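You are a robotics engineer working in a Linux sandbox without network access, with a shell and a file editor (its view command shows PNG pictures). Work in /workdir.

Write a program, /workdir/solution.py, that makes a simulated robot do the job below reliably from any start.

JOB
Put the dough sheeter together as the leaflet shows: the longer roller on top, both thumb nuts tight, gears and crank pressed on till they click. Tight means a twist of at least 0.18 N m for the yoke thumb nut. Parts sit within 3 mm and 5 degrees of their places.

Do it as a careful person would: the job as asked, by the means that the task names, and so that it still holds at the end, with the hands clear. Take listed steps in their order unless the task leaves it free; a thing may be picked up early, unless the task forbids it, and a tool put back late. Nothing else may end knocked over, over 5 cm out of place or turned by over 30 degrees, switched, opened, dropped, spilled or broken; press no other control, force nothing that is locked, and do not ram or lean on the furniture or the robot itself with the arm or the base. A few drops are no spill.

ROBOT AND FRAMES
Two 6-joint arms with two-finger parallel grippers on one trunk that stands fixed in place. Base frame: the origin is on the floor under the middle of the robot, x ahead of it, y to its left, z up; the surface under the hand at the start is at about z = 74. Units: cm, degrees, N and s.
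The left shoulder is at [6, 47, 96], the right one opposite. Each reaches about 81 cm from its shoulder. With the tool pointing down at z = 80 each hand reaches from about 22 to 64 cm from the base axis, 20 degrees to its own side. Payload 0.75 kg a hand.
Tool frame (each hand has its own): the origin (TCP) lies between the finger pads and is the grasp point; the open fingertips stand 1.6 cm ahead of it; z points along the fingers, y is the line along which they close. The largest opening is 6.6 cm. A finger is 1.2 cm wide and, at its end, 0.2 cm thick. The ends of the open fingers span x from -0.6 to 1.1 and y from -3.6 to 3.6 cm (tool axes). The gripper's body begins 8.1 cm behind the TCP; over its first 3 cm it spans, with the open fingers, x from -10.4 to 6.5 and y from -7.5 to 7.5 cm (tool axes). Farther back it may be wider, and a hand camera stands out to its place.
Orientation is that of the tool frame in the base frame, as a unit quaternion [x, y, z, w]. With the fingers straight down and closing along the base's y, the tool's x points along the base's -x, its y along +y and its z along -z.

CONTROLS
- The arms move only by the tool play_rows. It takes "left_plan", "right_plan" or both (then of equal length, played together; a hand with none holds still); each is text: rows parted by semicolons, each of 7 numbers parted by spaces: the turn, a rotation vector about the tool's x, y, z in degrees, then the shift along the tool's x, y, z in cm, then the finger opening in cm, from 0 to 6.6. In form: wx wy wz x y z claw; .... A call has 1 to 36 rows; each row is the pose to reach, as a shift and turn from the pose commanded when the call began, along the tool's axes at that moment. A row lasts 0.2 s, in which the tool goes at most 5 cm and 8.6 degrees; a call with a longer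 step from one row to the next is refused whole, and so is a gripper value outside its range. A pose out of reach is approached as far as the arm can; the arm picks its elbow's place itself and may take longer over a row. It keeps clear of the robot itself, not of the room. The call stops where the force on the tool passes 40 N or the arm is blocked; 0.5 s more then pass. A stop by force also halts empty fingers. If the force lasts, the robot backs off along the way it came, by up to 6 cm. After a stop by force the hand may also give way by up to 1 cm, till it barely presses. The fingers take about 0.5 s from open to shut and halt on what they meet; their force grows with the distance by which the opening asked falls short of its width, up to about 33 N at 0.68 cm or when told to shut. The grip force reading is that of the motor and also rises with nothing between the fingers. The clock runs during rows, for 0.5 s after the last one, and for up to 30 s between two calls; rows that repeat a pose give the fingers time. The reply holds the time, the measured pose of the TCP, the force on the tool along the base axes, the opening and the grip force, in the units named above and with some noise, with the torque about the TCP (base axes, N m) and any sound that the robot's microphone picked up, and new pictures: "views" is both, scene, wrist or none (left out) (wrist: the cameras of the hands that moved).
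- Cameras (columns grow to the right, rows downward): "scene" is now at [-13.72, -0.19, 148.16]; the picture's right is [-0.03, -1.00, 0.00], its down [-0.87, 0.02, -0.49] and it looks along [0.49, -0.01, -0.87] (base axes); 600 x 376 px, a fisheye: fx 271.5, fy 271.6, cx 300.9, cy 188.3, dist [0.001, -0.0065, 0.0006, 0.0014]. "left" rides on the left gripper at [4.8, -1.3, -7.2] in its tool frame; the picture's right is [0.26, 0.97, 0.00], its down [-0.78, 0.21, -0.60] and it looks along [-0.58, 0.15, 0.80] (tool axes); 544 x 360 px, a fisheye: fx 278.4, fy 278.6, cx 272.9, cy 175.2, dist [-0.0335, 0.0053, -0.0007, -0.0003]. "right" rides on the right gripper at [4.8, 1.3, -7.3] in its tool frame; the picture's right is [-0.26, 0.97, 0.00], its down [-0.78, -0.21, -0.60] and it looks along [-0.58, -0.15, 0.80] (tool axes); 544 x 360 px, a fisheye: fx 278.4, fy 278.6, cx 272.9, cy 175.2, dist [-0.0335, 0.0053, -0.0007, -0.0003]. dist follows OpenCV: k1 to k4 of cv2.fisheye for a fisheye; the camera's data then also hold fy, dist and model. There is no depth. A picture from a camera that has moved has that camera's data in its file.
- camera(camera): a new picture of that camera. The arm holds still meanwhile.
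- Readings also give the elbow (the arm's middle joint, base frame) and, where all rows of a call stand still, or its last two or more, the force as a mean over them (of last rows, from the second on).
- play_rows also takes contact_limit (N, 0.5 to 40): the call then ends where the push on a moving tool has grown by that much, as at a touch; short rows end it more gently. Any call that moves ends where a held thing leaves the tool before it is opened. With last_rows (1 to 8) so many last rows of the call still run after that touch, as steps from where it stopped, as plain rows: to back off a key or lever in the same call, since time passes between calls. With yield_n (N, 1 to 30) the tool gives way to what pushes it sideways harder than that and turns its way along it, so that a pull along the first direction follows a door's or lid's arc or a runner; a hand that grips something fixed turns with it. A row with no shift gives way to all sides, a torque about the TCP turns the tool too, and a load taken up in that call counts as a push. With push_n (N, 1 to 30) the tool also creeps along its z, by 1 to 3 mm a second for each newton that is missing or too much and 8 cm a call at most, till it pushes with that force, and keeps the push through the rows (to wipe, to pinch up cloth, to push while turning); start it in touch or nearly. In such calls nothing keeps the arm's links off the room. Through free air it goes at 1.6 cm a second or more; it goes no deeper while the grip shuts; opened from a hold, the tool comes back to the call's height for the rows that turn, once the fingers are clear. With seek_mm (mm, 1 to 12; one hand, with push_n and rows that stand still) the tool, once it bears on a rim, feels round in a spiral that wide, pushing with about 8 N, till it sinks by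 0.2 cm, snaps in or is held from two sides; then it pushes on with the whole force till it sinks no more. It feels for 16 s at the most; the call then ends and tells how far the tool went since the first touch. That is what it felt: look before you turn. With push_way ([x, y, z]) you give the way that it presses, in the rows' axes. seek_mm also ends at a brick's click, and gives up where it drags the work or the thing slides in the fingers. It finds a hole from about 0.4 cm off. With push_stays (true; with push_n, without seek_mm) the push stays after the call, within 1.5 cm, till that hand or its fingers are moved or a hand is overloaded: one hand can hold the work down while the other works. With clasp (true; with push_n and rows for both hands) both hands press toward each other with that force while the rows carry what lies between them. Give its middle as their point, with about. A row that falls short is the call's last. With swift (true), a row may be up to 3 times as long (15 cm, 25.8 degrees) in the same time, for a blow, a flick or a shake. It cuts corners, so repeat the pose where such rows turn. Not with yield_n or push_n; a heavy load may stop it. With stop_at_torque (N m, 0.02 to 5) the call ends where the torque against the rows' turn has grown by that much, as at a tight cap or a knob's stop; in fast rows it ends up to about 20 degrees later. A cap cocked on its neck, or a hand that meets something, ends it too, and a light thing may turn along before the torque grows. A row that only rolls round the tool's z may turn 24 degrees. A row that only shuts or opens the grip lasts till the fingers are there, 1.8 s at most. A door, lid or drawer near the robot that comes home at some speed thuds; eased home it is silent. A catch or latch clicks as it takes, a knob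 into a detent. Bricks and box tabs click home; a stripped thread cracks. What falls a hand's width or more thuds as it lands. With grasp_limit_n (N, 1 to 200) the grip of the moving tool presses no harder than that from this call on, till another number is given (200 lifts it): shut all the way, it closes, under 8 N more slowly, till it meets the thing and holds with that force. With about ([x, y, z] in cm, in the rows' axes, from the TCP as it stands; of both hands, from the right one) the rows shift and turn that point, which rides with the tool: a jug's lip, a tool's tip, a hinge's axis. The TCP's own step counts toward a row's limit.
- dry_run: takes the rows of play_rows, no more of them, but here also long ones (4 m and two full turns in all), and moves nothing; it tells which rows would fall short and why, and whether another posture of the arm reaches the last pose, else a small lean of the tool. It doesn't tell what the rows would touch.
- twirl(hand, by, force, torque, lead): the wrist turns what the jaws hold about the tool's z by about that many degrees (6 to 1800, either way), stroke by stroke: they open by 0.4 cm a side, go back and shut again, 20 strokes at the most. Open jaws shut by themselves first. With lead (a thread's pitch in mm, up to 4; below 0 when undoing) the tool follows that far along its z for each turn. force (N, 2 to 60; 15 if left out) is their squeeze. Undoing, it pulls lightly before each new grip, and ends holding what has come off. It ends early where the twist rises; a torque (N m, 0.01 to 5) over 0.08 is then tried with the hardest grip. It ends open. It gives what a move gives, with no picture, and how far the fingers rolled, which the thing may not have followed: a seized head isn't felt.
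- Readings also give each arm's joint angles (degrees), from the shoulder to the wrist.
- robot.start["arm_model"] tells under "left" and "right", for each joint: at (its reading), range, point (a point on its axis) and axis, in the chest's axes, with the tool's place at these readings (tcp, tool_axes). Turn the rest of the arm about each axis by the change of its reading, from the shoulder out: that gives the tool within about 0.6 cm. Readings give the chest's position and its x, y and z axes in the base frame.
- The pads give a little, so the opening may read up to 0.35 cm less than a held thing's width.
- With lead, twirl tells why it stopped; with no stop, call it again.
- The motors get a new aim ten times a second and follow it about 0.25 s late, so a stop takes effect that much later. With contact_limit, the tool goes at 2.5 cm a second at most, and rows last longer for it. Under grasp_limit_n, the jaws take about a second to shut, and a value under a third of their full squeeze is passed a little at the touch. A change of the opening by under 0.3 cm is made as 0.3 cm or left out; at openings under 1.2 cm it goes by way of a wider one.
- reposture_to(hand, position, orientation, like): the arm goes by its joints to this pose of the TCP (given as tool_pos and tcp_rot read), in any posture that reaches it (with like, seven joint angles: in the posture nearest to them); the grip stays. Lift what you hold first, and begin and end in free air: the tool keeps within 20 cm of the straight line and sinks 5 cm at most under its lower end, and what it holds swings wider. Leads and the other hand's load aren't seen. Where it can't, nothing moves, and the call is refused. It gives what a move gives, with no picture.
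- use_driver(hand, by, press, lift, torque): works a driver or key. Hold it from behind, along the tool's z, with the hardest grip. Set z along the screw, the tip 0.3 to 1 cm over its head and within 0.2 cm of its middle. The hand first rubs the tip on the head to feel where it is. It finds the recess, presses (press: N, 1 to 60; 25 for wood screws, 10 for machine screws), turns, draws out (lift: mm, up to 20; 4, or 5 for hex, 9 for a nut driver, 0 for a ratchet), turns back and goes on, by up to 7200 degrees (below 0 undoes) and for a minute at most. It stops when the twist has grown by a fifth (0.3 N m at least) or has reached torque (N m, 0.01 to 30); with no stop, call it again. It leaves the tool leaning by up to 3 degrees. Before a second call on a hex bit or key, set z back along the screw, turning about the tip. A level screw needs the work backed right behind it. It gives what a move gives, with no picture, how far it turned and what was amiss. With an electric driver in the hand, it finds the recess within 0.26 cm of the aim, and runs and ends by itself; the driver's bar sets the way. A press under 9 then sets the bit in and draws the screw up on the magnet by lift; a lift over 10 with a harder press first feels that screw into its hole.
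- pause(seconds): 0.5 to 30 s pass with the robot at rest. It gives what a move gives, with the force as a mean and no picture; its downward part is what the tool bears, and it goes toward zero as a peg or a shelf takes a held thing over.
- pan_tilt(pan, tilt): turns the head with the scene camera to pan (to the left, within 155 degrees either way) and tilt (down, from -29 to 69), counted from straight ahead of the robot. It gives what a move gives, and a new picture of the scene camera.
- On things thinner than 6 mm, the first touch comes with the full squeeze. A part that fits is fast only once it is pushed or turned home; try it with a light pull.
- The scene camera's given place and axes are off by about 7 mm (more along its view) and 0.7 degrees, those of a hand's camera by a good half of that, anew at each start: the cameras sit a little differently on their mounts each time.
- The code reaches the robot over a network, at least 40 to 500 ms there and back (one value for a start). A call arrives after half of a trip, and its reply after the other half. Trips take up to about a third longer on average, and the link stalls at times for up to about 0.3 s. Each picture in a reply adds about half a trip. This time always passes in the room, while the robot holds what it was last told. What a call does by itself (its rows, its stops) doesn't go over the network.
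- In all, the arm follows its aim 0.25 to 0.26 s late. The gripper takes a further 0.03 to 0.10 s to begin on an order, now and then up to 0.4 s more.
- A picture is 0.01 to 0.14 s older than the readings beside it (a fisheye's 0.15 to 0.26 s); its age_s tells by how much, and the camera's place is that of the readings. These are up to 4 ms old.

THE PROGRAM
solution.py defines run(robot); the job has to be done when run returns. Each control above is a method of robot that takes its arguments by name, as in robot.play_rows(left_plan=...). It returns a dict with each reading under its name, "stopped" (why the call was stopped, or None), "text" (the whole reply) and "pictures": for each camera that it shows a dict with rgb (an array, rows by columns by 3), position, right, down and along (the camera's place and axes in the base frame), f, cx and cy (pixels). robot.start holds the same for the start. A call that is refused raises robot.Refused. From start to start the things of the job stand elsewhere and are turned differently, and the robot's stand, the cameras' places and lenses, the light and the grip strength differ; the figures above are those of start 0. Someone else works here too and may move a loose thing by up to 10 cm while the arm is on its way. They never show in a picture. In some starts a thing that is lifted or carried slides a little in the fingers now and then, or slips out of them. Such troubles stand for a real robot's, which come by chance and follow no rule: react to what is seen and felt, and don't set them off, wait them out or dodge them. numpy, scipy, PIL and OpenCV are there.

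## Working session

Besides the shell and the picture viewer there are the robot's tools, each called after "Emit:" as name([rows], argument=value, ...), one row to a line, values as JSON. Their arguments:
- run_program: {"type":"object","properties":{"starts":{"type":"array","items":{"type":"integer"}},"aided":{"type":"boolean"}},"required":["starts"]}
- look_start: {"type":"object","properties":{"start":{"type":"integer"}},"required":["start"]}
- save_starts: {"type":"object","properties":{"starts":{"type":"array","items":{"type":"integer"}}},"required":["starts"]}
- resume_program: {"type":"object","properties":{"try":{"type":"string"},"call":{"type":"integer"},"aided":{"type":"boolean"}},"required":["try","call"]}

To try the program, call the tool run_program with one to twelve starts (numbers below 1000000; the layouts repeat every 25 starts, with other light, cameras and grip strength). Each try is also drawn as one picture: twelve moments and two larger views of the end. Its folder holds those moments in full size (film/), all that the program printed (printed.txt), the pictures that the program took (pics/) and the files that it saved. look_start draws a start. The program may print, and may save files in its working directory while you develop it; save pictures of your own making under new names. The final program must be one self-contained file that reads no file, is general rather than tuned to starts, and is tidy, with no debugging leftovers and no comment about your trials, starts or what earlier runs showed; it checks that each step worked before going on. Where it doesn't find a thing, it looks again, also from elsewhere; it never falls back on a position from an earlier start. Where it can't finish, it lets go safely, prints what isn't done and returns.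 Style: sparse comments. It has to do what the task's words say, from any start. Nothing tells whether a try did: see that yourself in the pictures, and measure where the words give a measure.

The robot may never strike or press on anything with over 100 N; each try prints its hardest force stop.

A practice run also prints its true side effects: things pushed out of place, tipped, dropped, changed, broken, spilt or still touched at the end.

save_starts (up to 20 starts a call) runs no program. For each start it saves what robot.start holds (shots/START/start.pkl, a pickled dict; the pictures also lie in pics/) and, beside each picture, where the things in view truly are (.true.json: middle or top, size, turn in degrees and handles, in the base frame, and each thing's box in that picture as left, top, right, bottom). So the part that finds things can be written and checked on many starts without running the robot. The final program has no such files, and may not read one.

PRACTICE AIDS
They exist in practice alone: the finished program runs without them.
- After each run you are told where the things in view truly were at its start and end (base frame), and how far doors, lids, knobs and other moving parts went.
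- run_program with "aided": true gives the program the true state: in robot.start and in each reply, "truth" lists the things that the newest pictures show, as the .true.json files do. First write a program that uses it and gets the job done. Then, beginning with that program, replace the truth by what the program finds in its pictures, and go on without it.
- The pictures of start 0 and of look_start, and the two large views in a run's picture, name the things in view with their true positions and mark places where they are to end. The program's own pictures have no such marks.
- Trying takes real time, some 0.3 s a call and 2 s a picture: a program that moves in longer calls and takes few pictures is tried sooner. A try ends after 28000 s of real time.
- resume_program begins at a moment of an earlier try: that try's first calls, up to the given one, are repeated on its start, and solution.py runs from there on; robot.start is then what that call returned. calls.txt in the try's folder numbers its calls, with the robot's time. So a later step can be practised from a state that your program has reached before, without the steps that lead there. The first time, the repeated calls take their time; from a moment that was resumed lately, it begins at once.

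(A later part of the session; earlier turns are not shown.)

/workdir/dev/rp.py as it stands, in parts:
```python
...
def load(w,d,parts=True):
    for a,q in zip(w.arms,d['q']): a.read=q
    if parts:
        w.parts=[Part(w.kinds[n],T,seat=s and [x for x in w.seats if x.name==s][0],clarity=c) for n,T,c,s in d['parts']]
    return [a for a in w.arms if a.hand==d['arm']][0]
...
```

```bash
cd /workdir; cat src/40_arm.py src/60_kinds.py
```

```text
# ---------------------------------------------------------------- the arms

OPEN = 6.6
PARKED = np.array([-5, -35, 122, 0, 80, 0.0])
# How far the joints give to weight (degrees per N m) and to friction (degrees, and more per N m).
SAG = np.array([0, 0.135, 0.15, 0.5, 0.3, 0])
STICK = np.array([0.13, 0.35, 0.25, 0.17, 0.2, 0.25])
STICK_LOADED = np.array([0, 0.05, 0.06, 0, 0, 0])
GIVE = np.array([0.97, 0.15, 0.2, 0.75, 0.5, 2])
SCATTER = np.array([0.05, 0.12, 0.15, 0.12, 0.12, 0.15])


class Stopped(Setback):
    pass


class Arm:
    """One arm. Its readings are off by constant joint offsets, which the calibration finds."""

    def __init__(self, robot, hand, side):
        self.robot, self.hand, self.side = robot, hand, side
        self.nominal = Chain(side, shift(robot.start['chest position']) @ shift([6, -47 * side, 0]))
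        self.chain = self.nominal
        self.offsets = np.zeros(6)
        axes = [[-0.2562 * side, 0.9666, 0], [-0.776, -0.2057 * side, -0.5962], [-0.5762, -0.1528 * side, 0.8029]]
        self.design_mount = self.mount = twist(untwist(rigid(np.transpose(axes), [4.84, 1.27 * side, -7.26])))
        self.opening, self.load = OPEN, 0.0
        self.learned = np.zeros((2, 6))
        self.finger_shapes, self.sounds = {}, []
        self.lens = View(robot.start['pictures'][hand])
        self.note(robot.start)
        self.aim, self.lost = None, True
        self.way_out = None

    def note(self, reply):
        """Takes in a reply; the joint angles are sharpened with the other rounded readings."""
        self.reply = reply
        self.sounds += re.findall(r'^heard: (.*)', reply.get('text', ''), re.M)
        q = np.delete(np.array(self.reading('joint angles'), float), 2)
        tool = self.nominal.tool(q)
        turn = Rotation.from_quat(self.reading('tcp_rot')) * Rotation.from_matrix(tool[:3, :3]).inv()
        miss = np.r_[self.reading('tool_pos') - tool[:3, 3], turn.as_rotvec(degrees=True)]
        noise = np.repeat([0.012, 0.05], 3)
        A = self.nominal.jacobian(q) / noise[:, None]
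        self.read = q + np.linalg.solve(A.T @ A + np.eye(6) / 0.035 ** 2, A.T @ (miss / noise))

    def reading(self, name):
        return np.array(self.reply[f'{self.hand}_{name}'])

    @property
    def q(self):
        return self.read + self.offsets

    @property
    def tool(self):
        return self.chain.tool(self.q)

    @property
    def width(self):
        return float(self.reading('width'))

    def fingers(self):
        gap = round(self.width, 2)
        if gap not in self.finger_shapes:
            self.finger_shapes = {gap: fingers_shape(gap)}
        return self.finger_shapes[gap]

    def look(self):
        picture = self.robot.camera(camera=self.hand)['pictures'][self.hand]
        return View(picture, self.tool @ self.mount, [(self.fingers(), self.tool)])

    def reposed(self, read, view):
        """An earlier picture, placed by the present calibration."""
        tool = self.chain.tool(read + self.offsets)
        view.pose, view.screens = tool @ self.mount, [(view.screens[0][0], tool)]
        return view

    def lead(self, q, way):
        """How far the aim has to run ahead of joints that move one way (+1 or -1)."""
        torques = self.chain.weight_torques(q, self.load)
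        return (way * (STICK + STICK_LOADED * np.abs(torques)) - SAG * torques
                + np.where(way > 0, self.learned[1], self.learned[0]))

    def slack_aim(self):
        """The aim that leaves the arm where it stands, with no pull on its friction."""
        return self.read + (self.lead(self.q, np.ones(6)) + self.lead(self.q, -np.ones(6))) / 2

    def resume(self):
        """Gives the arm a known aim, where it stands. It has to be in free air."""
        aim = self.slack_aim()
        T = self.nominal.tool(aim)
        self.note(self.robot.reposture_to(
            hand=self.hand, position=T[:3, 3].tolist(), like=np.insert(aim, 2, 0).tolist(),
            orientation=Rotation.from_matrix(T[:3, :3]).as_quat().tolist()))
        self.aim, self.lost = aim, False

    def send(self, steps, **options):
        """Plays poses relative to the present aim."""
        rows = ';'.join(' '.join(f'{v:.4f}' for v in (*d[3:], *d[:3], self.opening)) for d in untwist(steps))
        self.note(self.robot.play_rows(**{f'{self.hand}_plan': rows}, **options))
        return self.reply['stopped'] or ('a pose is out of reach' if 'out of reach' in self.reply['text'] else None)

    def play(self, aims, **options):
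        """Plays aims for the joints, with more rows between those that lie too far apart."""
        aims = np.vstack([self.aim, aims])
        T = self.nominal.tool(aims)
        d = untwist(inverse(T[:-1]) @ T[1:])
        turns = np.abs(np.diff(aims, axis=0))
        parts = np.where(turns[:, :5].any(1), np.maximum(norm(d[:, :3], axis=1) / 4.7, norm(d[:, 3:], axis=1) / 8.2), turns[:, 5] / 23)
        rows = np.vstack([np.linspace(a, b, int(n) + 2)[1:] for a, b, n in zip(aims, aims[1:], parts)])
        for batch in np.array_split(rows, -(-len(rows) // 36)):
            stopped = self.send(inverse(self.nominal.tool(self.aim)) @ self.nominal.tool(batch), **options)
            self.aim = self.read.copy() if stopped else batch[-1]
            if stopped:
                self.lost = True
                raise Stopped(f'the {self.hand} arm stopped: {stopped}')

    def follow(self, path, pace=3.5, rest=0, extra=0.0, **options):
        """Follows joint angles at pace (cm a row), with the aim led by what weight and friction take."""
        path = np.vstack([self.q, path])
        T = self.chain.tool(path)
        d = untwist(inverse(T[:-1]) @ T[1:])
        cost = np.max([norm(d[:, :3], axis=1), norm(d[:, 3:], axis=1) / 2.1, np.abs(np.diff(path, axis=0)).max(1) / 3], 0)
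        clock = np.r_[0, np.cumsum(cost / pace + 1e-9)]
        rows = int(clock[-1] + min(clock[-1], 1.5)) + 1
        speed = np.minimum(1, (np.minimum(np.arange(rows), np.arange(rows)[::-1]) + 1) / 2.5)
        times = np.r_[0, np.cumsum(speed)] / speed.sum() * clock[-1]
        path = np.column_stack([np.interp(times, clock, angles) for angles in path.T])
        leads = self.lead(path, 1), self.lead(path, -1)
        lead, anchor, way, aims = self.aim - self.read, path[0], np.zeros(6), []
        for k in range(1, len(path)):
            moves = np.abs(path[k] - anchor) > 0.03
            way = np.where(moves, np.sign(path[k] - anchor), way)
            anchor = np.where(moves, path[k], anchor)
            wanted = np.where(moves, np.where(way > 0, leads[0][k], leads[1][k]) + extra, lead)
            if k == 1 and np.abs(wanted - lead).max() > 0.5:
                aims.append(path[0] - self.offsets + lead + 0.75 * (wanted - lead))
            lead = wanted
            aims.append(anchor - self.offsets + lead)
        self.play(aims + aims[-1:] * rest, **options)
        return way

    def learn(self, goal, way):
        miss = np.clip(goal - self.q, -0.5, 0.5)
        self.learned += 0.2 * miss * [way < 0, way > 0]

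    def settle(self, goal, tolerance, axes=np.eye(3), point=TIP, tries=6):
        """Nudges joints until a point of the tool is within tolerance (shift and turn, along axes) of its goal."""
        extra = np.zeros((2, 6))
        for _ in range(tries):
            tool = self.tool
            turn = untwist(goal @ inverse(tool))[3:]
            miss = np.r_[(carry(goal, point) - carry(tool, point)) @ axes, turn @ axes] / tolerance
            if np.abs(miss).max() < 1:
                return True
            J = self.chain.jacobian(self.q)
            J = np.r_[axes.T @ (J[:3] + np.radians(np.cross(J[3:].T, tool[:3, :3] @ point)).T), axes.T @ J[3:]]
            J /= np.asarray(tolerance)[:, None]
            choices = []
            for used in lattice(*[[0, 1]] * 6)[1:]:
                A = J * used
                step = np.linalg.solve(A.T @ A + 0.3 * np.eye(6), A.T @ miss)
                step[np.abs(step) < 0.035] = 0
                noise = ((J * SCATTER * (step != 0)) ** 2).sum()
                choices.append((((J @ step - miss) ** 2).sum() + 0.3 * noise + 1e3 * (not step.any()), step))
            step = min(choices, key=lambda choice: choice[0])[1]
            wanted = self.q + step
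            way = self.follow([wanted], extra=np.where(step > 0, extra[1], extra[0]))
            extra += np.clip(wanted - self.q, -0.6, 0.6) * [way < 0, way > 0]
        return False

    def slide(self, goal, pace=1.5, **options):
        """Moves the tool straight to a pose."""
        path = self.chain.joints(glide(self.tool, goal))
        if slack(path).min() < -4 or np.abs(np.diff(np.vstack([self.q, path]), axis=0)).max() > 25:
            raise Setback(f'the {self.hand} arm cannot go straight there')
        return path[-1], self.follow(path, pace, **options)

    def back_out(self, pace=1.2):
        """Leaves a tight spot by the way that was noted on going in."""
        self.slide(self.way_out, pace, rest=2)
        if norm((self.tool - self.way_out)[:3, 3]) > 2.5:
            raise Setback(f'the {self.hand} hand is caught')
        self.way_out = None

    def push(self, force, at):
        """Presses from where the arm stands with a force (N, base axes) through a point. Returns the force felt.

        A hard push ends as a blocked arm, but only after it has come to its full force.
        """
        J = self.chain.jacobian(self.q)
        moment = np.cross(at - self.tool[:3, 3], force) / 100
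        try:
            self.play([self.slack_aim() + GIVE * (np.degrees(J[:3]).T @ force / 100 + J[3:].T @ moment)] * 4)
        except Stopped as stop:
            if 'left the tool' in str(stop):
                raise
            return force
        return -self.reading('mean force')

    def heard(self, *words):
        return any(word in sound for sound in self.sounds for word in words)

    def grip(self, opening, force=200):
        self.opening = float(np.clip(opening, 0, OPEN))
        if self.send(np.array([EYE]), grasp_limit_n=force):
            self.aim, self.lost = self.read.copy(), True


# ---------------------------------------------------------------- the parts

SPARE = 0.7
THREAD, PITCH = 0.6, 0.1
MAKESHIFT = 14
TILTS = np.arange(-60, 61, 7.5)
LEANING = (TILTS / 30) ** 2


def grip_poses(point, closing, toward, tilts, slant=0.5):
    """Tool poses with the fingertips at a point, tilted about the line that they close along."""
    upright = rigid(np.column_stack([np.cross(closing, toward), closing, toward]), point)
    back = shift(-slant * np.abs(np.sin(np.radians(tilts)))[:, None] * toward)
    return back @ upright @ spin(Y, tilts) @ shift(-TIP)


def turns_about(axis, step):
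    return spin(axis, np.arange(0, 360, step))


def products(a, b):
    return (a[:, None] @ b[None]).reshape(-1, 4, 4)


def flips(height):
    return np.array([EYE, shift(height * Z) @ spin(X, 180)])


@dataclass
class Grips:
    """Tool poses in a part's axes, with the part's width between the fingers and a cost for each."""
    tools: np.ndarray
    widths: np.ndarray
    costs: np.ndarray

    def __post_init__(self):
        self.widths, self.costs = (np.broadcast_to(a, self.tools.shape[:-2]) for a in (self.widths, self.costs))

    def __getitem__(self, i):
        return Grips(self.tools[i], self.widths[i], self.costs[i])

    def __add__(self, other):
        return Grips(*map(np.concatenate, zip(vars(self).values(), vars(other).values())))

    def __len__(self):
        return len(self.tools)

    def gaps(self, obstacles, pose, spare, enough):
        gaps = np.zeros(len(self))
        for width in np.unique(self.widths):
            same = self.widths == width
            gaps[same] = obstacles.hand_gap(hand_body(round(width + spare, 1)), pose @ self.tools[same], enough)
        return gaps


NO_GRIPS = Grips(np.zeros((0, 4, 4)), 0, 0)


class Kind:
    """What parts of one kind have in common.

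    turns are the moves that leave a part the same to the fingers, rests the ways it can lie on the table.
    """

    def __init__(self, name, colour, shape, bulk, turns, rests, grips=(), weight=0.03, painted=None):
        self.name, self.colour, self.shape, self.bulk, self.turns, self.weight = name, colour, shape, bulk, turns, weight
        self.painted = painted or shape.solids
        self.solid = Obstacles(bulk)
        self.outline = shape.points[::max(1, len(shape.points) // 400)]
        corners = np.vstack(shape.solids)
        self.rests = [shift(-np.r_[carry(T, shape.centre)[:2], carry(T, corners)[:, 2].min()]) @ T for T in rests]
        grips = sum(grips, NO_GRIPS)
        self.grips = grips[grips.gaps(self.solid, EYE, 0.5, 0.1) > 0.05]

    def alike(self, a, b):
        d = untwist(inverse(a) @ b @ self.turns)
        return ((norm(d[:, :3], axis=1) < 1) & (norm(d[:, 3:], axis=1) < 21)).any()

    def upright(self, pose):
        return (pose @ self.turns)[:, 2, :3].dot(self.rests[0][2, :3]).max() > 0.95

    def holds_firmly(self, tool):
        """Whether a tool pose is much like one of the grips that serve at the seat."""
        proper = products(self.turns, self.grips.tools[self.grips.costs < MAKESHIFT])
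        return ((norm(carry(proper, TIP) - carry(tool, TIP), axis=1) < 0.8) & (np.abs(proper[:, :3, 1] @ tool[:3, 1]) > 0.95)).any()

    def makeshift_grips(self, tools):
        """Those of any tool poses that would hold the part, centred on it, and dearer the less square they are."""
        line = np.arange(-3.2, 3.21, 0.08)
        points = carry(tools, TIP - 0.2 * Z + line[:, None] * Y)
        inside = self.solid.nearest(points) < 0
        ends = np.c_[inside.argmax(1), len(line) - 1 - inside[:, ::-1].argmax(1)]
        touches = np.take_along_axis(points, ends[..., None], 1)
        normals = unit(np.stack([self.solid.nearest(touches + 0.2 * a) - self.solid.nearest(touches - 0.2 * a)
                                 for a in np.eye(3)], -1))
        slant = angle_between(normals * [[-1], [1]], tools[:, None, :3, 1]).max(1)
        tools = tools @ shift(line[ends].mean(1)[:, None] * Y)
        x, y, z = np.moveaxis(carry(inverse(tools), self.outline[::2]) - TIP, -1, 0)
        widths = 2 * np.where((z < 0.1) & (np.abs(x) < 0.7 - 0.35 * z), np.abs(y) + 0.1 * z, 0).max(1)
        lever = norm(touches.mean(1) - self.shape.centre, axis=1) * self.weight / 0.03
        grips = Grips(tools, np.ceil(4 * widths) / 4, MAKESHIFT + slant / 2.5 + lever)
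        return grips[inside.any(1) & (slant < 35) & (lever < 15) & (widths > 0.3) & (widths < OPEN - SPARE - 0.25)]


HALF_TURNS = turns_about(Z, 180)


def bearing_kind(name, colour, height, top, bottom, level):
    grips = [Grips(grip_poses(level * Z, X, -Z, TILTS), 2.3, LEANING)]
    grips += [Grips(grip_poses(height / 2 * Z, closing, -Z, np.arange(45, 316, 15), 0) @ shift(height / 5 * Z), width, 5)
              for closing, width in ((X, 2.3), (Y, 3.6))]
    bulk = [crate((-1.15, 1.15), (-1.2, 1.2), (0, height))] + [crate((s * 0.87, s * 1.15), (-1.8, 1.8), (0, height)) for s in SIDES]
    same = top == bottom
    return Kind(name, colour, bearing_shape(height, top, bottom), bulk,
                products(HALF_TURNS, flips(height)) if same else HALF_TURNS,
                [EYE, spin(Y, 90), spin(X, 90)] + [spin(X, 180)] * (not same), grips)


def roller_kind(name, end):
    grips = [Grips(grip_poses([-deep, 0, along], s * Y, -X, TILTS[2:-2], 0), 3.6, LEANING[2:-2] + along ** 2 + 6 * (0.6 - deep))
             for s in SIDES for along in (-1.5, 0, 1.5) for deep in (0.3, 0.6)]
    bulk = [rod(1.8, -BARREL * Z, BARREL * Z), rod(0.6, -JOURNAL * Z, end * Z)]
    return Kind(name, 'steel', roller_shape(end), bulk, turns_about(Z, 7.5), [spin(X, 90)], grips, weight=0.3)


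def yoke_kind():
    grips = [Grips(grip_poses([0, y, 0.22], X, -Z, TILTS), 1.8, LEANING + abs(y)) for y in (0, -1.5, 1.5)]
    grips += [Grips(grip_poses(0.5 * (Z - X), s * Z, -X, TILTS[::2]), 1.0, 4) for s in SIDES]
    return Kind('yoke', 'green', yoke_shape(), [crate((-0.9, 0.9), (-4, 4), (0, 1))], products(HALF_TURNS, flips(1)),
                [EYE, spin(Y, 90)], grips)


def nut_kind():
    grips = [Grips(grip_poses(0.25 * Z, X, -Z, TILTS, 0.4), 2.5, LEANING),
             Grips(grip_poses(0.6 * Z - 0.4 * X, Z, -X, TILTS[8:9]), 1.2, MAKESHIFT)]
    return Kind('thumb nut', 'brass', nut_shape(), [rod(1.26, (0, 0, 0), 1.2 * Z)], products(turns_about(Z, 15), flips(1.2)),
                [EYE, spin(X, 90)], grips)


def gear_kind(name, colour):
    grips = [Grips(grip_poses(1.2 * Z, X, -Z, TILTS), 2.06, LEANING / 2),
             Grips(grip_poses(1.7 * Z, X, -Z, np.array([-100, -90, -75, 75, 90, 100]), 0) @ shift(0.4 * Z), 2.06, 4),
             Grips(grip_poses(0.45 * Z, X, -Z, np.arange(-180, 180, 15), 0) @ shift(0.25 * Z), 4.3, MAKESHIFT)]
    return Kind(name, colour, gear_shape(), [rod(2.17, (0, 0, 0), 0.95 * Z), rod(1.03, 0.95 * Z, 2.2 * Z)],
                turns_about(Z, 12), [EYE, spin(X, 180), spin(X, 132), spin(X, 90)], grips)


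def crank_kind():
    steep = np.arange(0, 91, 7.5)
    grips = [Grips(grip_poses([0, -0.35 * t, level], s * X, -Z, -s * t * steep), 2.1, 8 * (level - 0.65) + (steep / 60) ** 2)
             for s in SIDES for t in SIDES for level in (0.65, 0.85)]
    grips += [Grips(grip_poses([3, 0.55 * t, 0.25], s * Z, t * Y, TILTS), 0.5, MAKESHIFT + LEANING) for s in SIDES for t in SIDES]
    grips += [Grips(grip_poses([6, 0, level], s * X, -Z, np.arange(-135, 136, 15), 0) @ shift(0.45 * Z), 1.88, MAKESHIFT + level / 4)
              for s in SIDES for level in (2, 3.5)]
    bulk = [rod(1.06, (0, 0, 0), 1.4 * Z), crate((0, 6.9), (-0.75, 0.75), (0, 0.5)), rod(0.95, (6, 0, 0.5), (6, 0, 6))]
    shape = crank_shape()
    return Kind('crank', 'wood', shape, bulk, EYE[None], [spin(X, 90) @ spin(Z, -1), spin(X, -90) @ spin(Z, 1), EYE],
                grips, weight=0.07, painted=shape.solids[2:])


def make_kinds():
    rest = rest_shape()
    kinds = [bearing_kind('bottom bearing', 'brass', 1.4, 1, 0, 0.25), bearing_kind('middle bearing', 'white', 3.7, 1, 1, 2.15),
             bearing_kind('top bearing', 'black', 3.4, 0, 1, 2.15), roller_kind('lower roller', 10.75),
             roller_kind('upper roller', 12.25), yoke_kind(), nut_kind(), gear_kind('white gear', 'white'),
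             gear_kind('red gear', 'red'), crank_kind(),
             Kind('roller rest', 'wood', rest, [crate(*np.c_[s.min(0), s.max(0)]) for s in rest.solids], HALF_TURNS, [EYE])]
    return {kind.name: kind for kind in kinds}


@dataclass(eq=False)
class Part:
    kind: Kind
    pose: np.ndarray
    grasp: np.ndarray = None
    seat: 'Seat' = None
    home: np.ndarray = None  # its pose once it is down in that seat
    clicked: bool = False
    steady: bool = True  # the pictures show plainly how it sits in the fingers
    certain: bool = True  # a roller is, once two pictures agree on its shaft
    clarity: float = 0

    @property
    def centre(self):
        return carry(self.pose, self.kind.shape.centre)

    def grip(self, width, cost=0):
        return Grips(inverse(self.grasp), width, cost)

    def matches(self, other):
        return other.kind is self.kind and self.kind.alike(self.pose, other.pose)


@dataclass(eq=False)
class Catch:
    """A rim on which a part may snag, so far short of its seat.

    The part passes it leaning by a twist, and feels for the way by swaying; both are in the frame's axes.
    Pressed so far beyond the rim, it has passed once it has sunk by sink.
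    """
    distance: float
    sways: np.ndarray
    lean: np.ndarray = 0
    press: float = 0.65
    sink: float = 0.3


@dataclass(eq=False)
class Seat:
    """Where a part belongs, in the frame's axes.

    It goes in along way, is guided for the last depth cm and is let go at one of the shorts, or on its thread.
    """
    name: str
    kind: Kind
    pose: np.ndarray
    way: np.ndarray
    depth: float
    catches: list
    shorts: tuple = (0,)
    turns: np.ndarray = None
    thread: float = 0

    @property
    def snaps(self):
        return bool(self.way[1])

    def short_by(self, distance):
        return shift(-np.asarray(distance, float)[..., None] * self.way) @ self.pose


def make_seats(kinds):
    """In the leaflet's order."""
    x, y, z, roll, pitch, yaw = np.eye(6)

    def pair(name, place, level, top, last=None, press=0.65, **more):
        return [Seat(f'{word} {name}', kinds[name], shift([place, s * CHEEK, level]) @ spin(Z, 90), -Z, top - level,
                     [Catch(top - level, np.array([x, y, 6 * yaw]), press=press)] + ([last(s)] if last else []), **more)
                for word, s in (('left', 1), ('right', -1))]

    def barrel_end(side):
        return Catch(1.7, np.array([0.5 * x, y, 6 * roll]), side * (0.25 * y + 1.5 * roll))

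    def pin(side):
        return Catch(1.0, np.array([x, 0.5 * y + np.degrees(0.5 / STUD) * yaw, 0 * x]))

    def roller(name, level):
        """The barrel dips one end between the bearings' flanges, and is then drawn toward that end."""
        return [Seat(name, kinds[name], shift(level * Z) @ spin(X, 90), -Z, POST_TOP + 1.8 - level,
                     [Catch(distance, np.array([0.5 * x, y, 3 * yaw]), aside * y + 3 * roll)
                      for distance, aside in ((2.05, 0.45), (1.4, -0.4))])]

    def on_shaft(name, place, level, depth, *catches, **more):
        return [Seat(name, kinds[name], shift([0, place, level]) @ spin(X, 90), Y, depth,
                     [Catch(depth, np.array([x, z, 6 * pitch]), press=0.82, sink=0.5), *catches], **more)]

    teeth = Catch(0.95, np.array([45 * pitch, 0.5 * z, 0.5 * x]))
    drops = tuple(np.arange(0, 3.6, 0.35))
    return (pair('bottom bearing', 0, SLOT_FLOOR, POST_TOP, shorts=drops) + roller('lower roller', LOWER_AXIS)
            + pair('middle bearing', 0, LOWER_AXIS, POST_TOP, barrel_end) + roller('upper roller', UPPER_AXIS)
            + pair('top bearing', 0, UPPER_AXIS, POST_TOP, barrel_end)
            + pair('yoke', 0, POST_TOP, STUD_TOP, pin) + pair('thumb nut', -STUD, POST_TOP + 1, STUD_TOP, press=0.75, thread=THREAD)
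            + on_shaft('white gear', -JOURNAL, LOWER_AXIS, 2.0) + on_shaft('red gear', -JOURNAL, UPPER_AXIS, 3.5, teeth)
            + on_shaft('crank', -JOURNAL - 2.2, UPPER_AXIS, 1.3, turns=turns_about(Z, 15)))
```

```bash
cd /workdir/dev; cat h6.py; time python h9.py 0, a 37.5,-48 3
```

```text
from h5 import *
class Map:
    def __init__(s,w,p,sc=12):
        s.im=np.full((40*sc,34*sc,3),255,np.uint8);s.c=p.centre;s.sc=sc;s.w,s.p=w,p
    def dots(s,P,col,r=1):
        for x,y in np.asarray(P)[:,:2]: cv2.circle(s.im,(int((s.c[1]+17-y)*s.sc),int((s.c[0]+16-x)*s.sc)),r,col,-1)
    def scene(s,title):
        w=s.w
        for o in w.standing(): s.dots(carry(o.pose,o.kind.outline),(0,150,0) if o is s.p else (0,0,0))
        s.dots(carry(w.frame,w.frame_shape.points),(90,90,90),0);s.dots(carry(w.leaflet,leaflet_shape().points),(0,180,180))
        cv2.putText(s.im,title,(5,15),0,.5,(0,0,0));cv2.rectangle(s.im,(0,0),s.im.shape[1::-1],(0,0,0));return s.im
if __name__=='__main__':
  ims=[]
  for k in eval(sys.argv[1]):
    w,p=case(k);pl=Planner(w,p);rng=w.rng;m=Map(w,p)
    for arm,cols in zip(w.arms,(((255,120,0),(255,210,160)),((0,0,255),(170,170,255)))):
      for op,col in zip((6.6,0.0),cols[::-1]):
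        n=150000
        pts=np.c_[p.centre[:2]+rng.uniform(-16,16,(n,2)),np.full(n,74.5)]
        T=pl.poking_poses(pts,TIP+rng.choice([-1,1],(n,1))*op/2*Y)
        q=arm.chain.joints(T);ok=slack(q-arm.offsets)>1.2;T,q,pts=T[ok],q[ok],pts[ok]
        cell=(pts[:,0]//1.5*1000+pts[:,1]//1.5);o=np.argsort(cell,kind='stable');rank=np.arange(len(o))-np.searchsorted(cell[o],cell[o]);keep=o[rank<25]
        q,pts=q[keep],pts[keep]
        g=pl.obstacles.gap(arm.chain,hand_body(op),q,.2)>.1
        m.dots(pts[g],col,2)
    ims.append(m.scene(f'{k} {CASES[k][0]} {p.kind.name}'))
  cv2.imwrite('../tmp/a.png',tile(ims,4))
0 top bearing far 86.2 | 2.5 0.0 2.6 0.0 cost after inf left z [ 0.6 -0.7 -0.3] rake [-0.1 -0.8 -0.5] move [ 5.4 -1.7] 0/39 s
0 top bearing far 83.5 | 0.0 0.0 0.0 0.0 0/16 s
real	0m56.236s
user	0m55.034s
sys	0m1.337s
```

View /workdir/tmp/a.png

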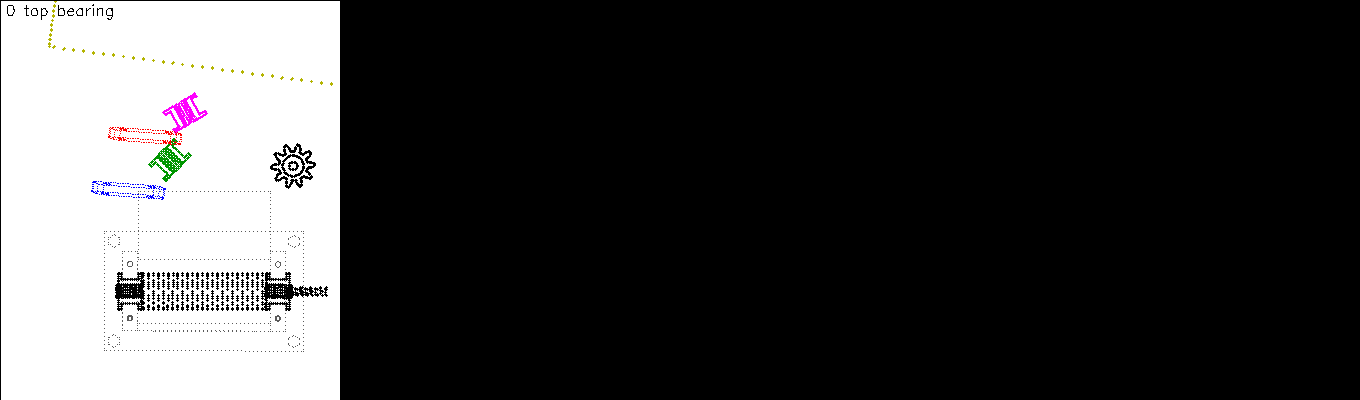

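```bash
cd /workdir; ls runs/036_start4 | head -30; ls runs/032_start4/pics | head -5; python - <<'E'
import pickle,numpy as np
L=pickle.load(open('tmp/layouts.pkl','rb'))
F,things=L[4]
print(F)
for t in things: print(t if not isinstance(t,dict) else {k:t[k] for k in t if k in('name','middle','top','turn')})
E
```

```text
calls.txt
ck_s7.pkl
dbg_001_hold.png
dbg_002_hold.png
dbg_003_hold.png
dbg_004_hold.png
dbg_005_hold.png
dbg_006_hold.png
dbg_007_hold.png
dbg_008_hold.png
dbg_009_hold.png
film
film.png
log.txt
pics
printed.txt
replies.txt
solution.py
view_001.pkl
view_002.pkl
view_003.pkl
view_004.pkl
view_005.pkl
view_006.pkl
view_007.pkl
view_008.pkl
view_009.pkl
view_010.pkl
view_011.pkl
view_012.pkl
000_left.json
000_left.png
000_right.json
000_right.png
000_scene.json
[[ 9.99998787e-01  1.55752511e-03  0.00000000e+00  5.07855700e+01]
 [-1.55752511e-03  9.99998787e-01  0.00000000e+00 -4.65316336e+00]
 [ 0.00000000e+00  0.00000000e+00  1.00000000e+00  7.40000000e+01]
 [ 0.00000000e+00  0.00000000e+00  0.00000000e+00  1.00000000e+00]]
{'name': 'brass bottom bearing'}
{'name': 'brass bottom bearing'}
{'name': 'white middle bearing'}
{'name': 'white middle bearing'}
{'name': 'black top bearing'}
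{'name': 'lower sheeter roller'}
{'name': 'upper sheeter roller'}
{'name': 'green sheeter yoke'}
{'name': 'green sheeter yoke'}
{'name': 'yoke thumb nut'}
{'name': 'yoke thumb nut'}
{'name': 'white sheeter gear'}
{'name': 'red sheeter gear'}
{'name': 'sheeter crank'}
```

```bash
cd /workdir; cut -c1-200 runs/036_start4/log.txt | head -90; sed -n 278,287p runs/036_start4/calls.txt | cut -c1-150
```

```text
== checkpoint s7 after call 241
  push top bearing [64.   -1.98 75.7 ] 2.05 True ('left', array([ 0.36, -4.85]), array([64.83, -5.57, 75.7 ])) call 241
  [view 1 table]
  hover [-0.06  0.09 -0.02 -0.11  0.03 -0.11] 14.17 16
  at part [-0.13  0.13 -0.13  0.24  0.18  0.1 ] open 4.2
  width 1.71 of 1.8 z [-0.  0. -1.] [-3.4 -0.4  0.6]
  [view 2 hold]
  hold  [-0.02  0.03  0.01 -0.   -0.07  0.12] q 0.67 | loose [-0.05 -0.02  0.13  1.8  -1.71 -0.16] 0.71
  laid [36.2  -4.87 74.  ] [ 0.02  0.1   0.17  0.07 -0.12  0.42] [-3.7 -3.9  4.6]
  [view 3 table]
  [view 4 table]
  hover [-0.17  0.03 -0.08  0.03  0.01 -0.08] 11.26 16
  [view 5 table]
  hover [ 0.09 -0.   -0.05  0.02 -0.04 -0.02] 12.55 16
  [view 6 table]
  hover [ 0.05  0.09 -0.01 -0.03  0.09 -0.06] 14.22 16
  at part [-0.04 -0.12  0.    0.13 -0.14 -0.01] open 4.2
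  width 1.71 of 1.8 z [ 0.  0. -1.] [0.4 0.  5.5]
  [view 7 hold]
  hold  [-0.05  0.03  0.02  0.    0.11  0.14] q 0.67 | loose [-0.07 -0.02  0.14  1.82 -1.11 -0.12] 0.71
  laid [ 35.32 -13.02  74.  ] [ 0.11  0.16 -0.01  0.08 -0.18  0.18] [-1.1 -0.9  3.2]
  [view 8 table]
SETBACK right top bearing no yoke could be taken for a rake call 278
  push top bearing [64.   -1.98 75.7 ] 1.95 True ('left', array([ 3.09, -4.07]), array([66.73, -2.51, 75.7 ])) call 278
  [view 9 table]
  hover [-0.24  0.06 -0.11  0.09  0.1   0.26] 12.23 16
  at part [ 0.06  0.01 -0.1  -0.12  0.32  0.23] open 4.2
  width 1.71 of 1.8 z [ 0.71 -0.19 -0.68] [-1.   6.4  1.9]
SETBACK right top bearing rm stopped: stopped in row 8 (left hand): the held thing left the tool call 285
  push top bearing [64.   -1.98 75.7 ] 2.18 True ('left', array([ 1.51, -3.73]), array([64.81, -5.37, 75.7 ])) call 291
  [view 11 table]
  hover [-0.04 -0.01 -0.05 -0.06  0.07 -0.23] 13.3 16
  at part [-0.02  0.12 -0.06  0.19  0.19  0.14] open 4.2
  width 1.71 of 1.8 z [ 0.26  0.01 -0.97] [-1.4 -1.7  2.5]
  [view 12 hold]
  hold  [-0.08  0.03 -0.    0.01 -0.23 -0.09] q 0.6 | loose [-0.1   0.02  0.04  0.25 -0.82 -0.24] 0.61
  laid [36.85  3.3  74.  ] [-0.01 -0.   -0.1   0.11  0.05 -0.31] [0.1 1.1 6.4]
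  [view 13 table]
  [view 14 table]
  hover [-0.07 -0.02 -0.06  0.05 -0.    0.19] 11.16 16
  at part [ 0.09  0.01  0.06 -0.38 -0.27  0.35] open 4.2
  width 1.71 of 1.8 z [ 0.68  0.3  -0.67] [-1.9  2.5  3.1]
  [view 15 hold]
  hold  [-0.01 -0.01  0.   -0.01 -0.06 -0.03] q 0.59 | loose [-0.22  0.02  0.35 -0.19 -0.46 -0.07] 0.65
  push top bearing [64.   -1.98 75.7 ] 2.12 False ('left', array([ 4.8 , -0.29]), array([66.91, -3.4 , 75.7 ])) call 312
  [view 16 hold]
  hold  [-0.   -0.01  0.    0.06  0.08 -0.06] q 0.62 | loose [-0.07 -0.    0.12  0.26 -0.03 -0.35] 0.64
  behind [ 0.17  0.11  0.03 -0.56  0.11  0.31] [-1.3  1.3  0.1]
  pushed [-0.16  0.14 -0.17  0.05  0.08 -0.04] [-4.7  1.8  1.7]
  [view 18 hold]
  hold  [-0.03 -0.01  0.   -0.    0.13 -0.01] q 0.63 | loose [-0.1   0.    0.13 -0.2   0.   -0.06] 0.64
  push top bearing [67.98 -2.85 75.68] 0 True None call 321
  laid [33.12  6.23 74.  ] [-0.1   0.09 -0.02  0.04  0.21 -0.03] [-1.4  2.5  7.2]
  [view 20 table]
  push top bearing [67.98 -2.85 75.68] 1.13 True ('left', array([-0.01, -3.81]), array([68.24, -5.  , 75.68])) call 328
  [view 21 table]
  hover [ 0.03 -0.07 -0.03 -0.   -0.04 -0.03] 11.36 16
  at part [-0.1  -0.07 -0.03  0.33 -0.08 -0.28] open 4.2
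  width 1.71 of 1.8 z [ 0.11 -0.73 -0.67] [0.1 1.  1.3]
  [view 22 hold]
  hold  [-0.06 -0.01 -0.   -0.06  0.1  -0.13] q 0.66 | loose [-0.14  0.01  0.15 -0.42 -0.03 -0.18] 0.67
  push top bearing [67.98 -2.85 75.68] 1.34 False ('left', array([ 0.33, -3.26]), array([68.36, -5.18, 75.68])) call 336
  [view 23 hold]
  hold  [-0.01  0.01  0.    0.05  0.13  0.07] q 0.66 | loose [-0.02  0.02  0.04  0.18  0.17  0.03] 0.66
  behind [ 0.13  0.06  0.09  0.04 -0.71  0.3 ] [-3.7  2.6  0.6]
  pushed [-0.06  0.16 -0.17  0.16  0.1  -0.16] [-5.6  4.9  0.6]
  [view 25 hold]
  hold  [-0.   -0.01  0.    0.02  0.07 -0.01] q 0.66 | loose [-0.06  0.01  0.11 -0.05 -0.06  0.04] 0.66
  push top bearing [68.38 -4.98 75.7 ] 0 True None call 347
  laid [54.05 15.55 74.  ] [ 0.05  0.13  0.05 -0.14 -0.05  0.32] [-2.3  3.5  2.3]
  [view 28 table]
  push top bearing [68.38 -4.98 75.7 ] 0 True None call 353
  push top bearing [68.38 -4.98 75.7 ] 0 True None call 353
  push top bearing [68.38 -4.98 75.7 ] 0 True None call 353
  push top bearing [68.38 -4.98 75.7 ] 0 True None call 353
  push top bearing [68.38 -4.98 75.7 ] 0 True None call 353
  push top bearing [68.38 -4.98 75.7 ] 0 True None call 353
SETBACK right top bearing no top bearing could be taken up call 353
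  push top bearing [68.38 -4.98 75.7 ] 0 True None call 353
  push top bearing [68.38 -4.98 75.7 ] 0 True None call 353
  push top bearing [68.38 -4.98 75.7 ] 0 True None call 353
  push top bearing [68.38 -4.98 75.7 ] 0 True None call 353
  push top bearing [68.38 -4.98 75.7 ] 0 True None call 353
  push top bearing [68.38 -4.98 75.7 ] 0 True None call 353
  push top bearing [68.38 -4.98 75.7 ] 0 True None call 353
  push top bearing [68.38 -4.98 75.7 ] 0 True None call 353
SETBACK right top bearing no top bearing could be taken up call 353
  push top bearing [68.38 -4.98 75.7 ] 0 True None call 353
  push top bearing [68.38 -4.98 75.7 ] 0 True None call 353
  push top bearing [68.38 -4.98 75.7 ] 0 True None call 353
278 826.8 s camera
279 851.5 s play_rows
280 858.0 s play_rows
281 858.3 s camera
282 861.8 s play_rows
283 862.8 s play_rows
284 864.0 s play_rows
285 866.8 s play_rows
286 868.3 s play_rows
287 869.9 s play_rows
```

```bash
cd /workdir; cat src/50_room.py | sed -n 1,204p
```

```text
# ---------------------------------------------------------------- keeping clear

TABLE = 74.0
CLUTTER = 4.6


@dataclass
class Bulk:
    """A box, or a cylinder along its z."""
    pose: np.ndarray
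    half: np.ndarray
    round: bool = False

    def at(self, T):
        return Bulk(T @ self.pose, self.half, self.round)


def crate(xs, ys, zs):
    ends = np.array([xs, ys, zs], float)
    return Bulk(shift(ends.mean(1)), np.abs(ends[:, 1] - ends[:, 0]) / 2)


def rod(radius, a, b):
    a, b = np.asarray(a, float), np.asarray(b, float)
    along = unit(b - a)
    across = unit(np.cross(along, X if abs(along[0]) < 0.9 else Y))
    return Bulk(rigid(np.column_stack([across, np.cross(along, across), along]), (a + b) / 2),
                np.array([radius, 1e3, norm(b - a) / 2]), True)


def frame_bulk():
    bulk = [crate((-6, 6), (-10, 10), (0, 1.7)), crate((-4, -3.2), (-6.6, 6.6), (0, 4.3)),
            crate((0, 7.05), (-6.6, 6.6), (-0.4, 0)).at(shift([3.2, 0, 8.9]) @ spin(Y, -14))]
    for s in SIDES:
        ys = (s * 6.6, s * 8.2)
        bulk += [crate((-4, 4), ys, (0, SLOT_FLOOR))] + [crate((t * 1.25, t * 4), ys, (0, POST_TOP)) for t in SIDES]
        bulk += [rod(0.3, (x, s * CHEEK, 14), (x, s * CHEEK, top)) for x, top in ((-STUD, STUD_TOP), (STUD, 15.8))]
    return bulk


def leaflet_bulk():
    return [crate((-0.4, 10), (-21.3, 21.3), (-0.5, 30)).at(BOARD)]


def skin(corners, step):
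    """Points on the faces of a solid, given by its corners as block() orders them."""
    c = np.reshape(corners, (2, 2, 2, 3))
    counts = [int(norm(np.diff(c, axis=k), axis=-1).max() / step) + 2 for k in range(3)]
    t = lattice(*[np.linspace(0, 1, n) for n in counts])
    t = t[((t == 0) | (t == 1)).any(1)]
    u, v, w = (np.c_[1 - t[:, k], t[:, k]] for k in range(3))
    return np.einsum('ni,nj,nk,ijkc->nc', u, v, w, c)


class Body:
    """Small balls on the hand and on what it holds, in tool axes, grouped for a quick first test."""

    def __init__(self, opening, held=None):
        balls = [(skin(block(*size), 1.0), 0.45) for size in (
            ((-1.9, 1.9), (-7.5, 7.5), (-10.2, -7.4)), ((4.3, 6.4), (-2.1, 2.1), (-9, -7.3)),
            ((1.9, 4.3), (-1.3, 1.3), (-8.9, -8.2)), ((-10.6, -5.8), (-2.2, 2.2), (-14, -9)),
            ((-5.8, 2.4), (-2, 2), (-14, -10)), ((-3.3, 2.6), (-3.8, 3.8), (-17.5, -12.5)),
            ((-2.8, 2.9), (opening / 2 + 0.8, opening / 2 + 2.7), (-7.4, -4.2)),
            ((-2.8, 2.9), (-opening / 2 - 2.7, -opening / 2 - 0.8), (-7.4, -4.2)))]
        for side in SIDES:
            blade = finger_solids(opening, side)[0].reshape(3, 4, 3)
            for levels, step, radius in ((blade[:2], 0.4, 0.03), (blade[1:], 0.7, 0.2)):
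                balls.append((skin(np.stack(levels, 1), step), radius))
        if held is not None:
            balls.append((held, 0.1))
        balls = np.vstack([np.c_[points, np.full(len(points), radius)] for points, radius in balls])
        groups = [balls]
        while len(groups) < 96:
            group = groups.pop(int(np.argmax([len(g) * np.ptp(g[:, :3], axis=0).max() for g in groups])))
            order = group[:, np.ptp(group[:, :3], axis=0).argmax()].argsort()
            groups += np.array_split(group[order], 2)
        most = max(map(len, groups))
        self.balls = np.array([np.resize(g, (most, 4)) for g in groups])
        self.centres = self.balls[..., :3].mean(1)
        self.radii = (norm(self.balls[..., :3] - self.centres[:, None], axis=2) + self.balls[..., 3]).max(1)


@functools.lru_cache(maxsize=None)
def hand_body(opening):
    return Body(opening)


class Obstacles:
    def __init__(self, bulk):
        self.back = inverse(np.array([b.pose for b in bulk]))
        self.half = np.array([b.half for b in bulk])
        self.round = np.array([b.round for b in bulk])

    def distance(self, points, which):
        """From points (n, m, 3) to the n bulks named by which."""
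        p = np.abs(carry(self.back[which], points))
        p[..., 0] = np.where(self.round[which, None], np.hypot(p[..., 0], p[..., 1]), p[..., 0])
        p -= self.half[which, None]
        return norm(np.maximum(p, 0), axis=-1) + np.minimum(p.max(-1), 0)

    def nearest(self, points):
        """From each point to the nearest bulk."""
        flat, every = points.reshape(1, -1, 3), np.arange(len(self.half))
        chunks = np.array_split(flat, flat.shape[1] * len(every) // 200000 + 1, axis=1)
        return np.concatenate([self.distance(chunk, every).min(0) for chunk in chunks]).reshape(points.shape[:-1])

    def hides(self, eye, points, grow):
        """Whether the box round any bulk, grown a little, lies between the eye and each point."""
        start = carry(self.back, eye)[:, None]
        half = np.where(self.round[:, None], self.half[:, [0, 0, 2]], self.half)[:, None] + grow
        rate = 1 / (carry(self.back, points) - start + 1e-9)
        a, b = (-half - start) * rate, (half - start) * rate
        return (np.minimum(a, b).max(-1, initial=0) < np.maximum(a, b).min(-1, initial=1)).any(0)

    def hand_gap(self, body, tools, enough):
        gaps = np.full(len(tools), float(enough))
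        for first in range(0, len(tools), 32):
            T = tools[first:first + 32]
            every = np.arange(len(self.half))
            near = every[self.distance(carry(T, -6 * Z)[None], every).min(1) < 24 + enough]
            centres = carry(T, body.centres).reshape(1, -1, 3)
            rough = self.distance(centres, near).reshape(len(near), len(T), len(body.radii)) - body.radii
            sure = (rough + 2 * body.radii).min((0, 2), initial=enough)
            which, k, group = np.nonzero(rough < sure[:, None])
            balls = body.balls[group]
            fine = self.distance(carry(T[k], balls[..., :3]), near[which]) - balls[..., 3]
            np.minimum.at(gaps, first + k, fine.min(1))
        return gaps

    def gap(self, chain, body, q, enough=3.0):
        """The least distance of hand, wrist and forearm to anything, for each posture."""
        _, _, elbow, *_, tool = chain.links(np.reshape(q, (-1, 6)))
        spine = carry(elbow, np.linspace(0, FOREARM, 9)[:, None] * Z)
        return np.minimum(self.nearest(spine).min(1) - 4.2, self.hand_gap(body, tool, enough))


def arm_bulk(arm):
    _, upper, elbow, wrist, *_, tool = arm.chain.links(arm.q)
    return [rod(5, upper[:3, 3], elbow[:3, 3]), rod(5, elbow[:3, 3], carry(wrist, np.zeros(3))),
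            crate((-11, 7), (-8, 8), (-25, 3)).at(tool)]


def joint_line(a, b):
    return np.linspace(a, b, int((np.abs(b - a) / [1.5, 1.5, 2, 4, 4, 7]).max()) + 2)


def find_route(chain, body, load, obstacles, start, goal, margin, rng):
    """Joint angles from start to goal through free air, with the gap at each."""
    ends, tools = obstacles.gap(chain, body, [start, goal], margin + 2), chain.tool([start, goal])
    heaviest = max(LIFT_LIMIT, shoulder_torque(start, load) + 0.1)
    if ends[1] < 0:
        raise Setback('there is no room for the hand')

    def needed(q):
        away = norm((chain.tool(q)[:, None] - tools)[..., :3, 3], axis=2)
        return np.minimum(margin, (ends - 0.15 + 0.25 * np.maximum(0, away - 1)).min(1))

    def leg(a, b):
        path = joint_line(a, b)
        if b[1] < a[1] - 0.5 and shoulder_torque(path, load).max() > heaviest:
            return None
        least = needed(path)
        if (obstacles.gap(chain, body, path[::4], margin) < least[::4]).any():
            return None
        gaps = obstacles.gap(chain, body, path, margin + 2)
        return (path, gaps) if (gaps >= least).all() else None

    def waypoints(wide):
        """Postures above the straight way, and others that draw back from its ends."""
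        q = start + np.clip(rng.uniform(-0.25, 1.25, (40, 1)), 0, 1) * (goal - start)
        lift = wide * (rng.uniform(0, 25, (40, 1)) * Z + rng.normal(0, 5, (40, 3)))
        q = np.where(rng.random((40, 1)) < 0.5, chain.joints(shift(lift) @ chain.tool(q)),
                     q + wide * (rng.normal(0, 12, (40, 6)) - 20 * np.eye(6)[1]))
        up, back = rng.uniform(0, 14, (2, 12, 2, 1))
        q = np.vstack([q, *chain.joints(shift(up * Z + rng.normal(0, 3 * wide, (12, 2, 3))) @ tools @ shift(-0.7 * back * Z))])
        q = q[slack(q) > 0]
        return q[obstacles.gap(chain, body, q, margin) >= margin] if len(q) else q

    for wide in (0, 0.3, 0.6, 1, 1, 1.5, 1.5, 1, 2):
        nodes, legs = np.vstack([start, goal, *(waypoints(wide) if wide else ())]), {}
        cost = travel(nodes[:, None], nodes[None]) + 0.3
        for _ in range(40):
            ahead = cost[:, 1].copy()
            ahead[1] = 0
            for _ in range(4):
                ahead = np.minimum(ahead, (cost + ahead).min(1))
            if not np.isfinite(ahead[0]):
                break
            stops = [0]
            while stops[-1] != 1:
                stops.append(int((cost[stops[-1]] + ahead).argmin()))
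            for pair in zip(stops, stops[1:]):
                if pair not in legs:
                    legs[pair] = leg(*nodes[list(pair)])
                if legs[pair] is None:
                    cost[pair] = np.inf
                    cost[pair[0]] *= 1.15
                    cost[:, pair[1]] *= 1.15
                    break
            else:
                return [np.concatenate(part) for part in zip(*(legs[pair] for pair in zip(stops, stops[1:])))]
    raise Setback('there is no free way for the arm')
```

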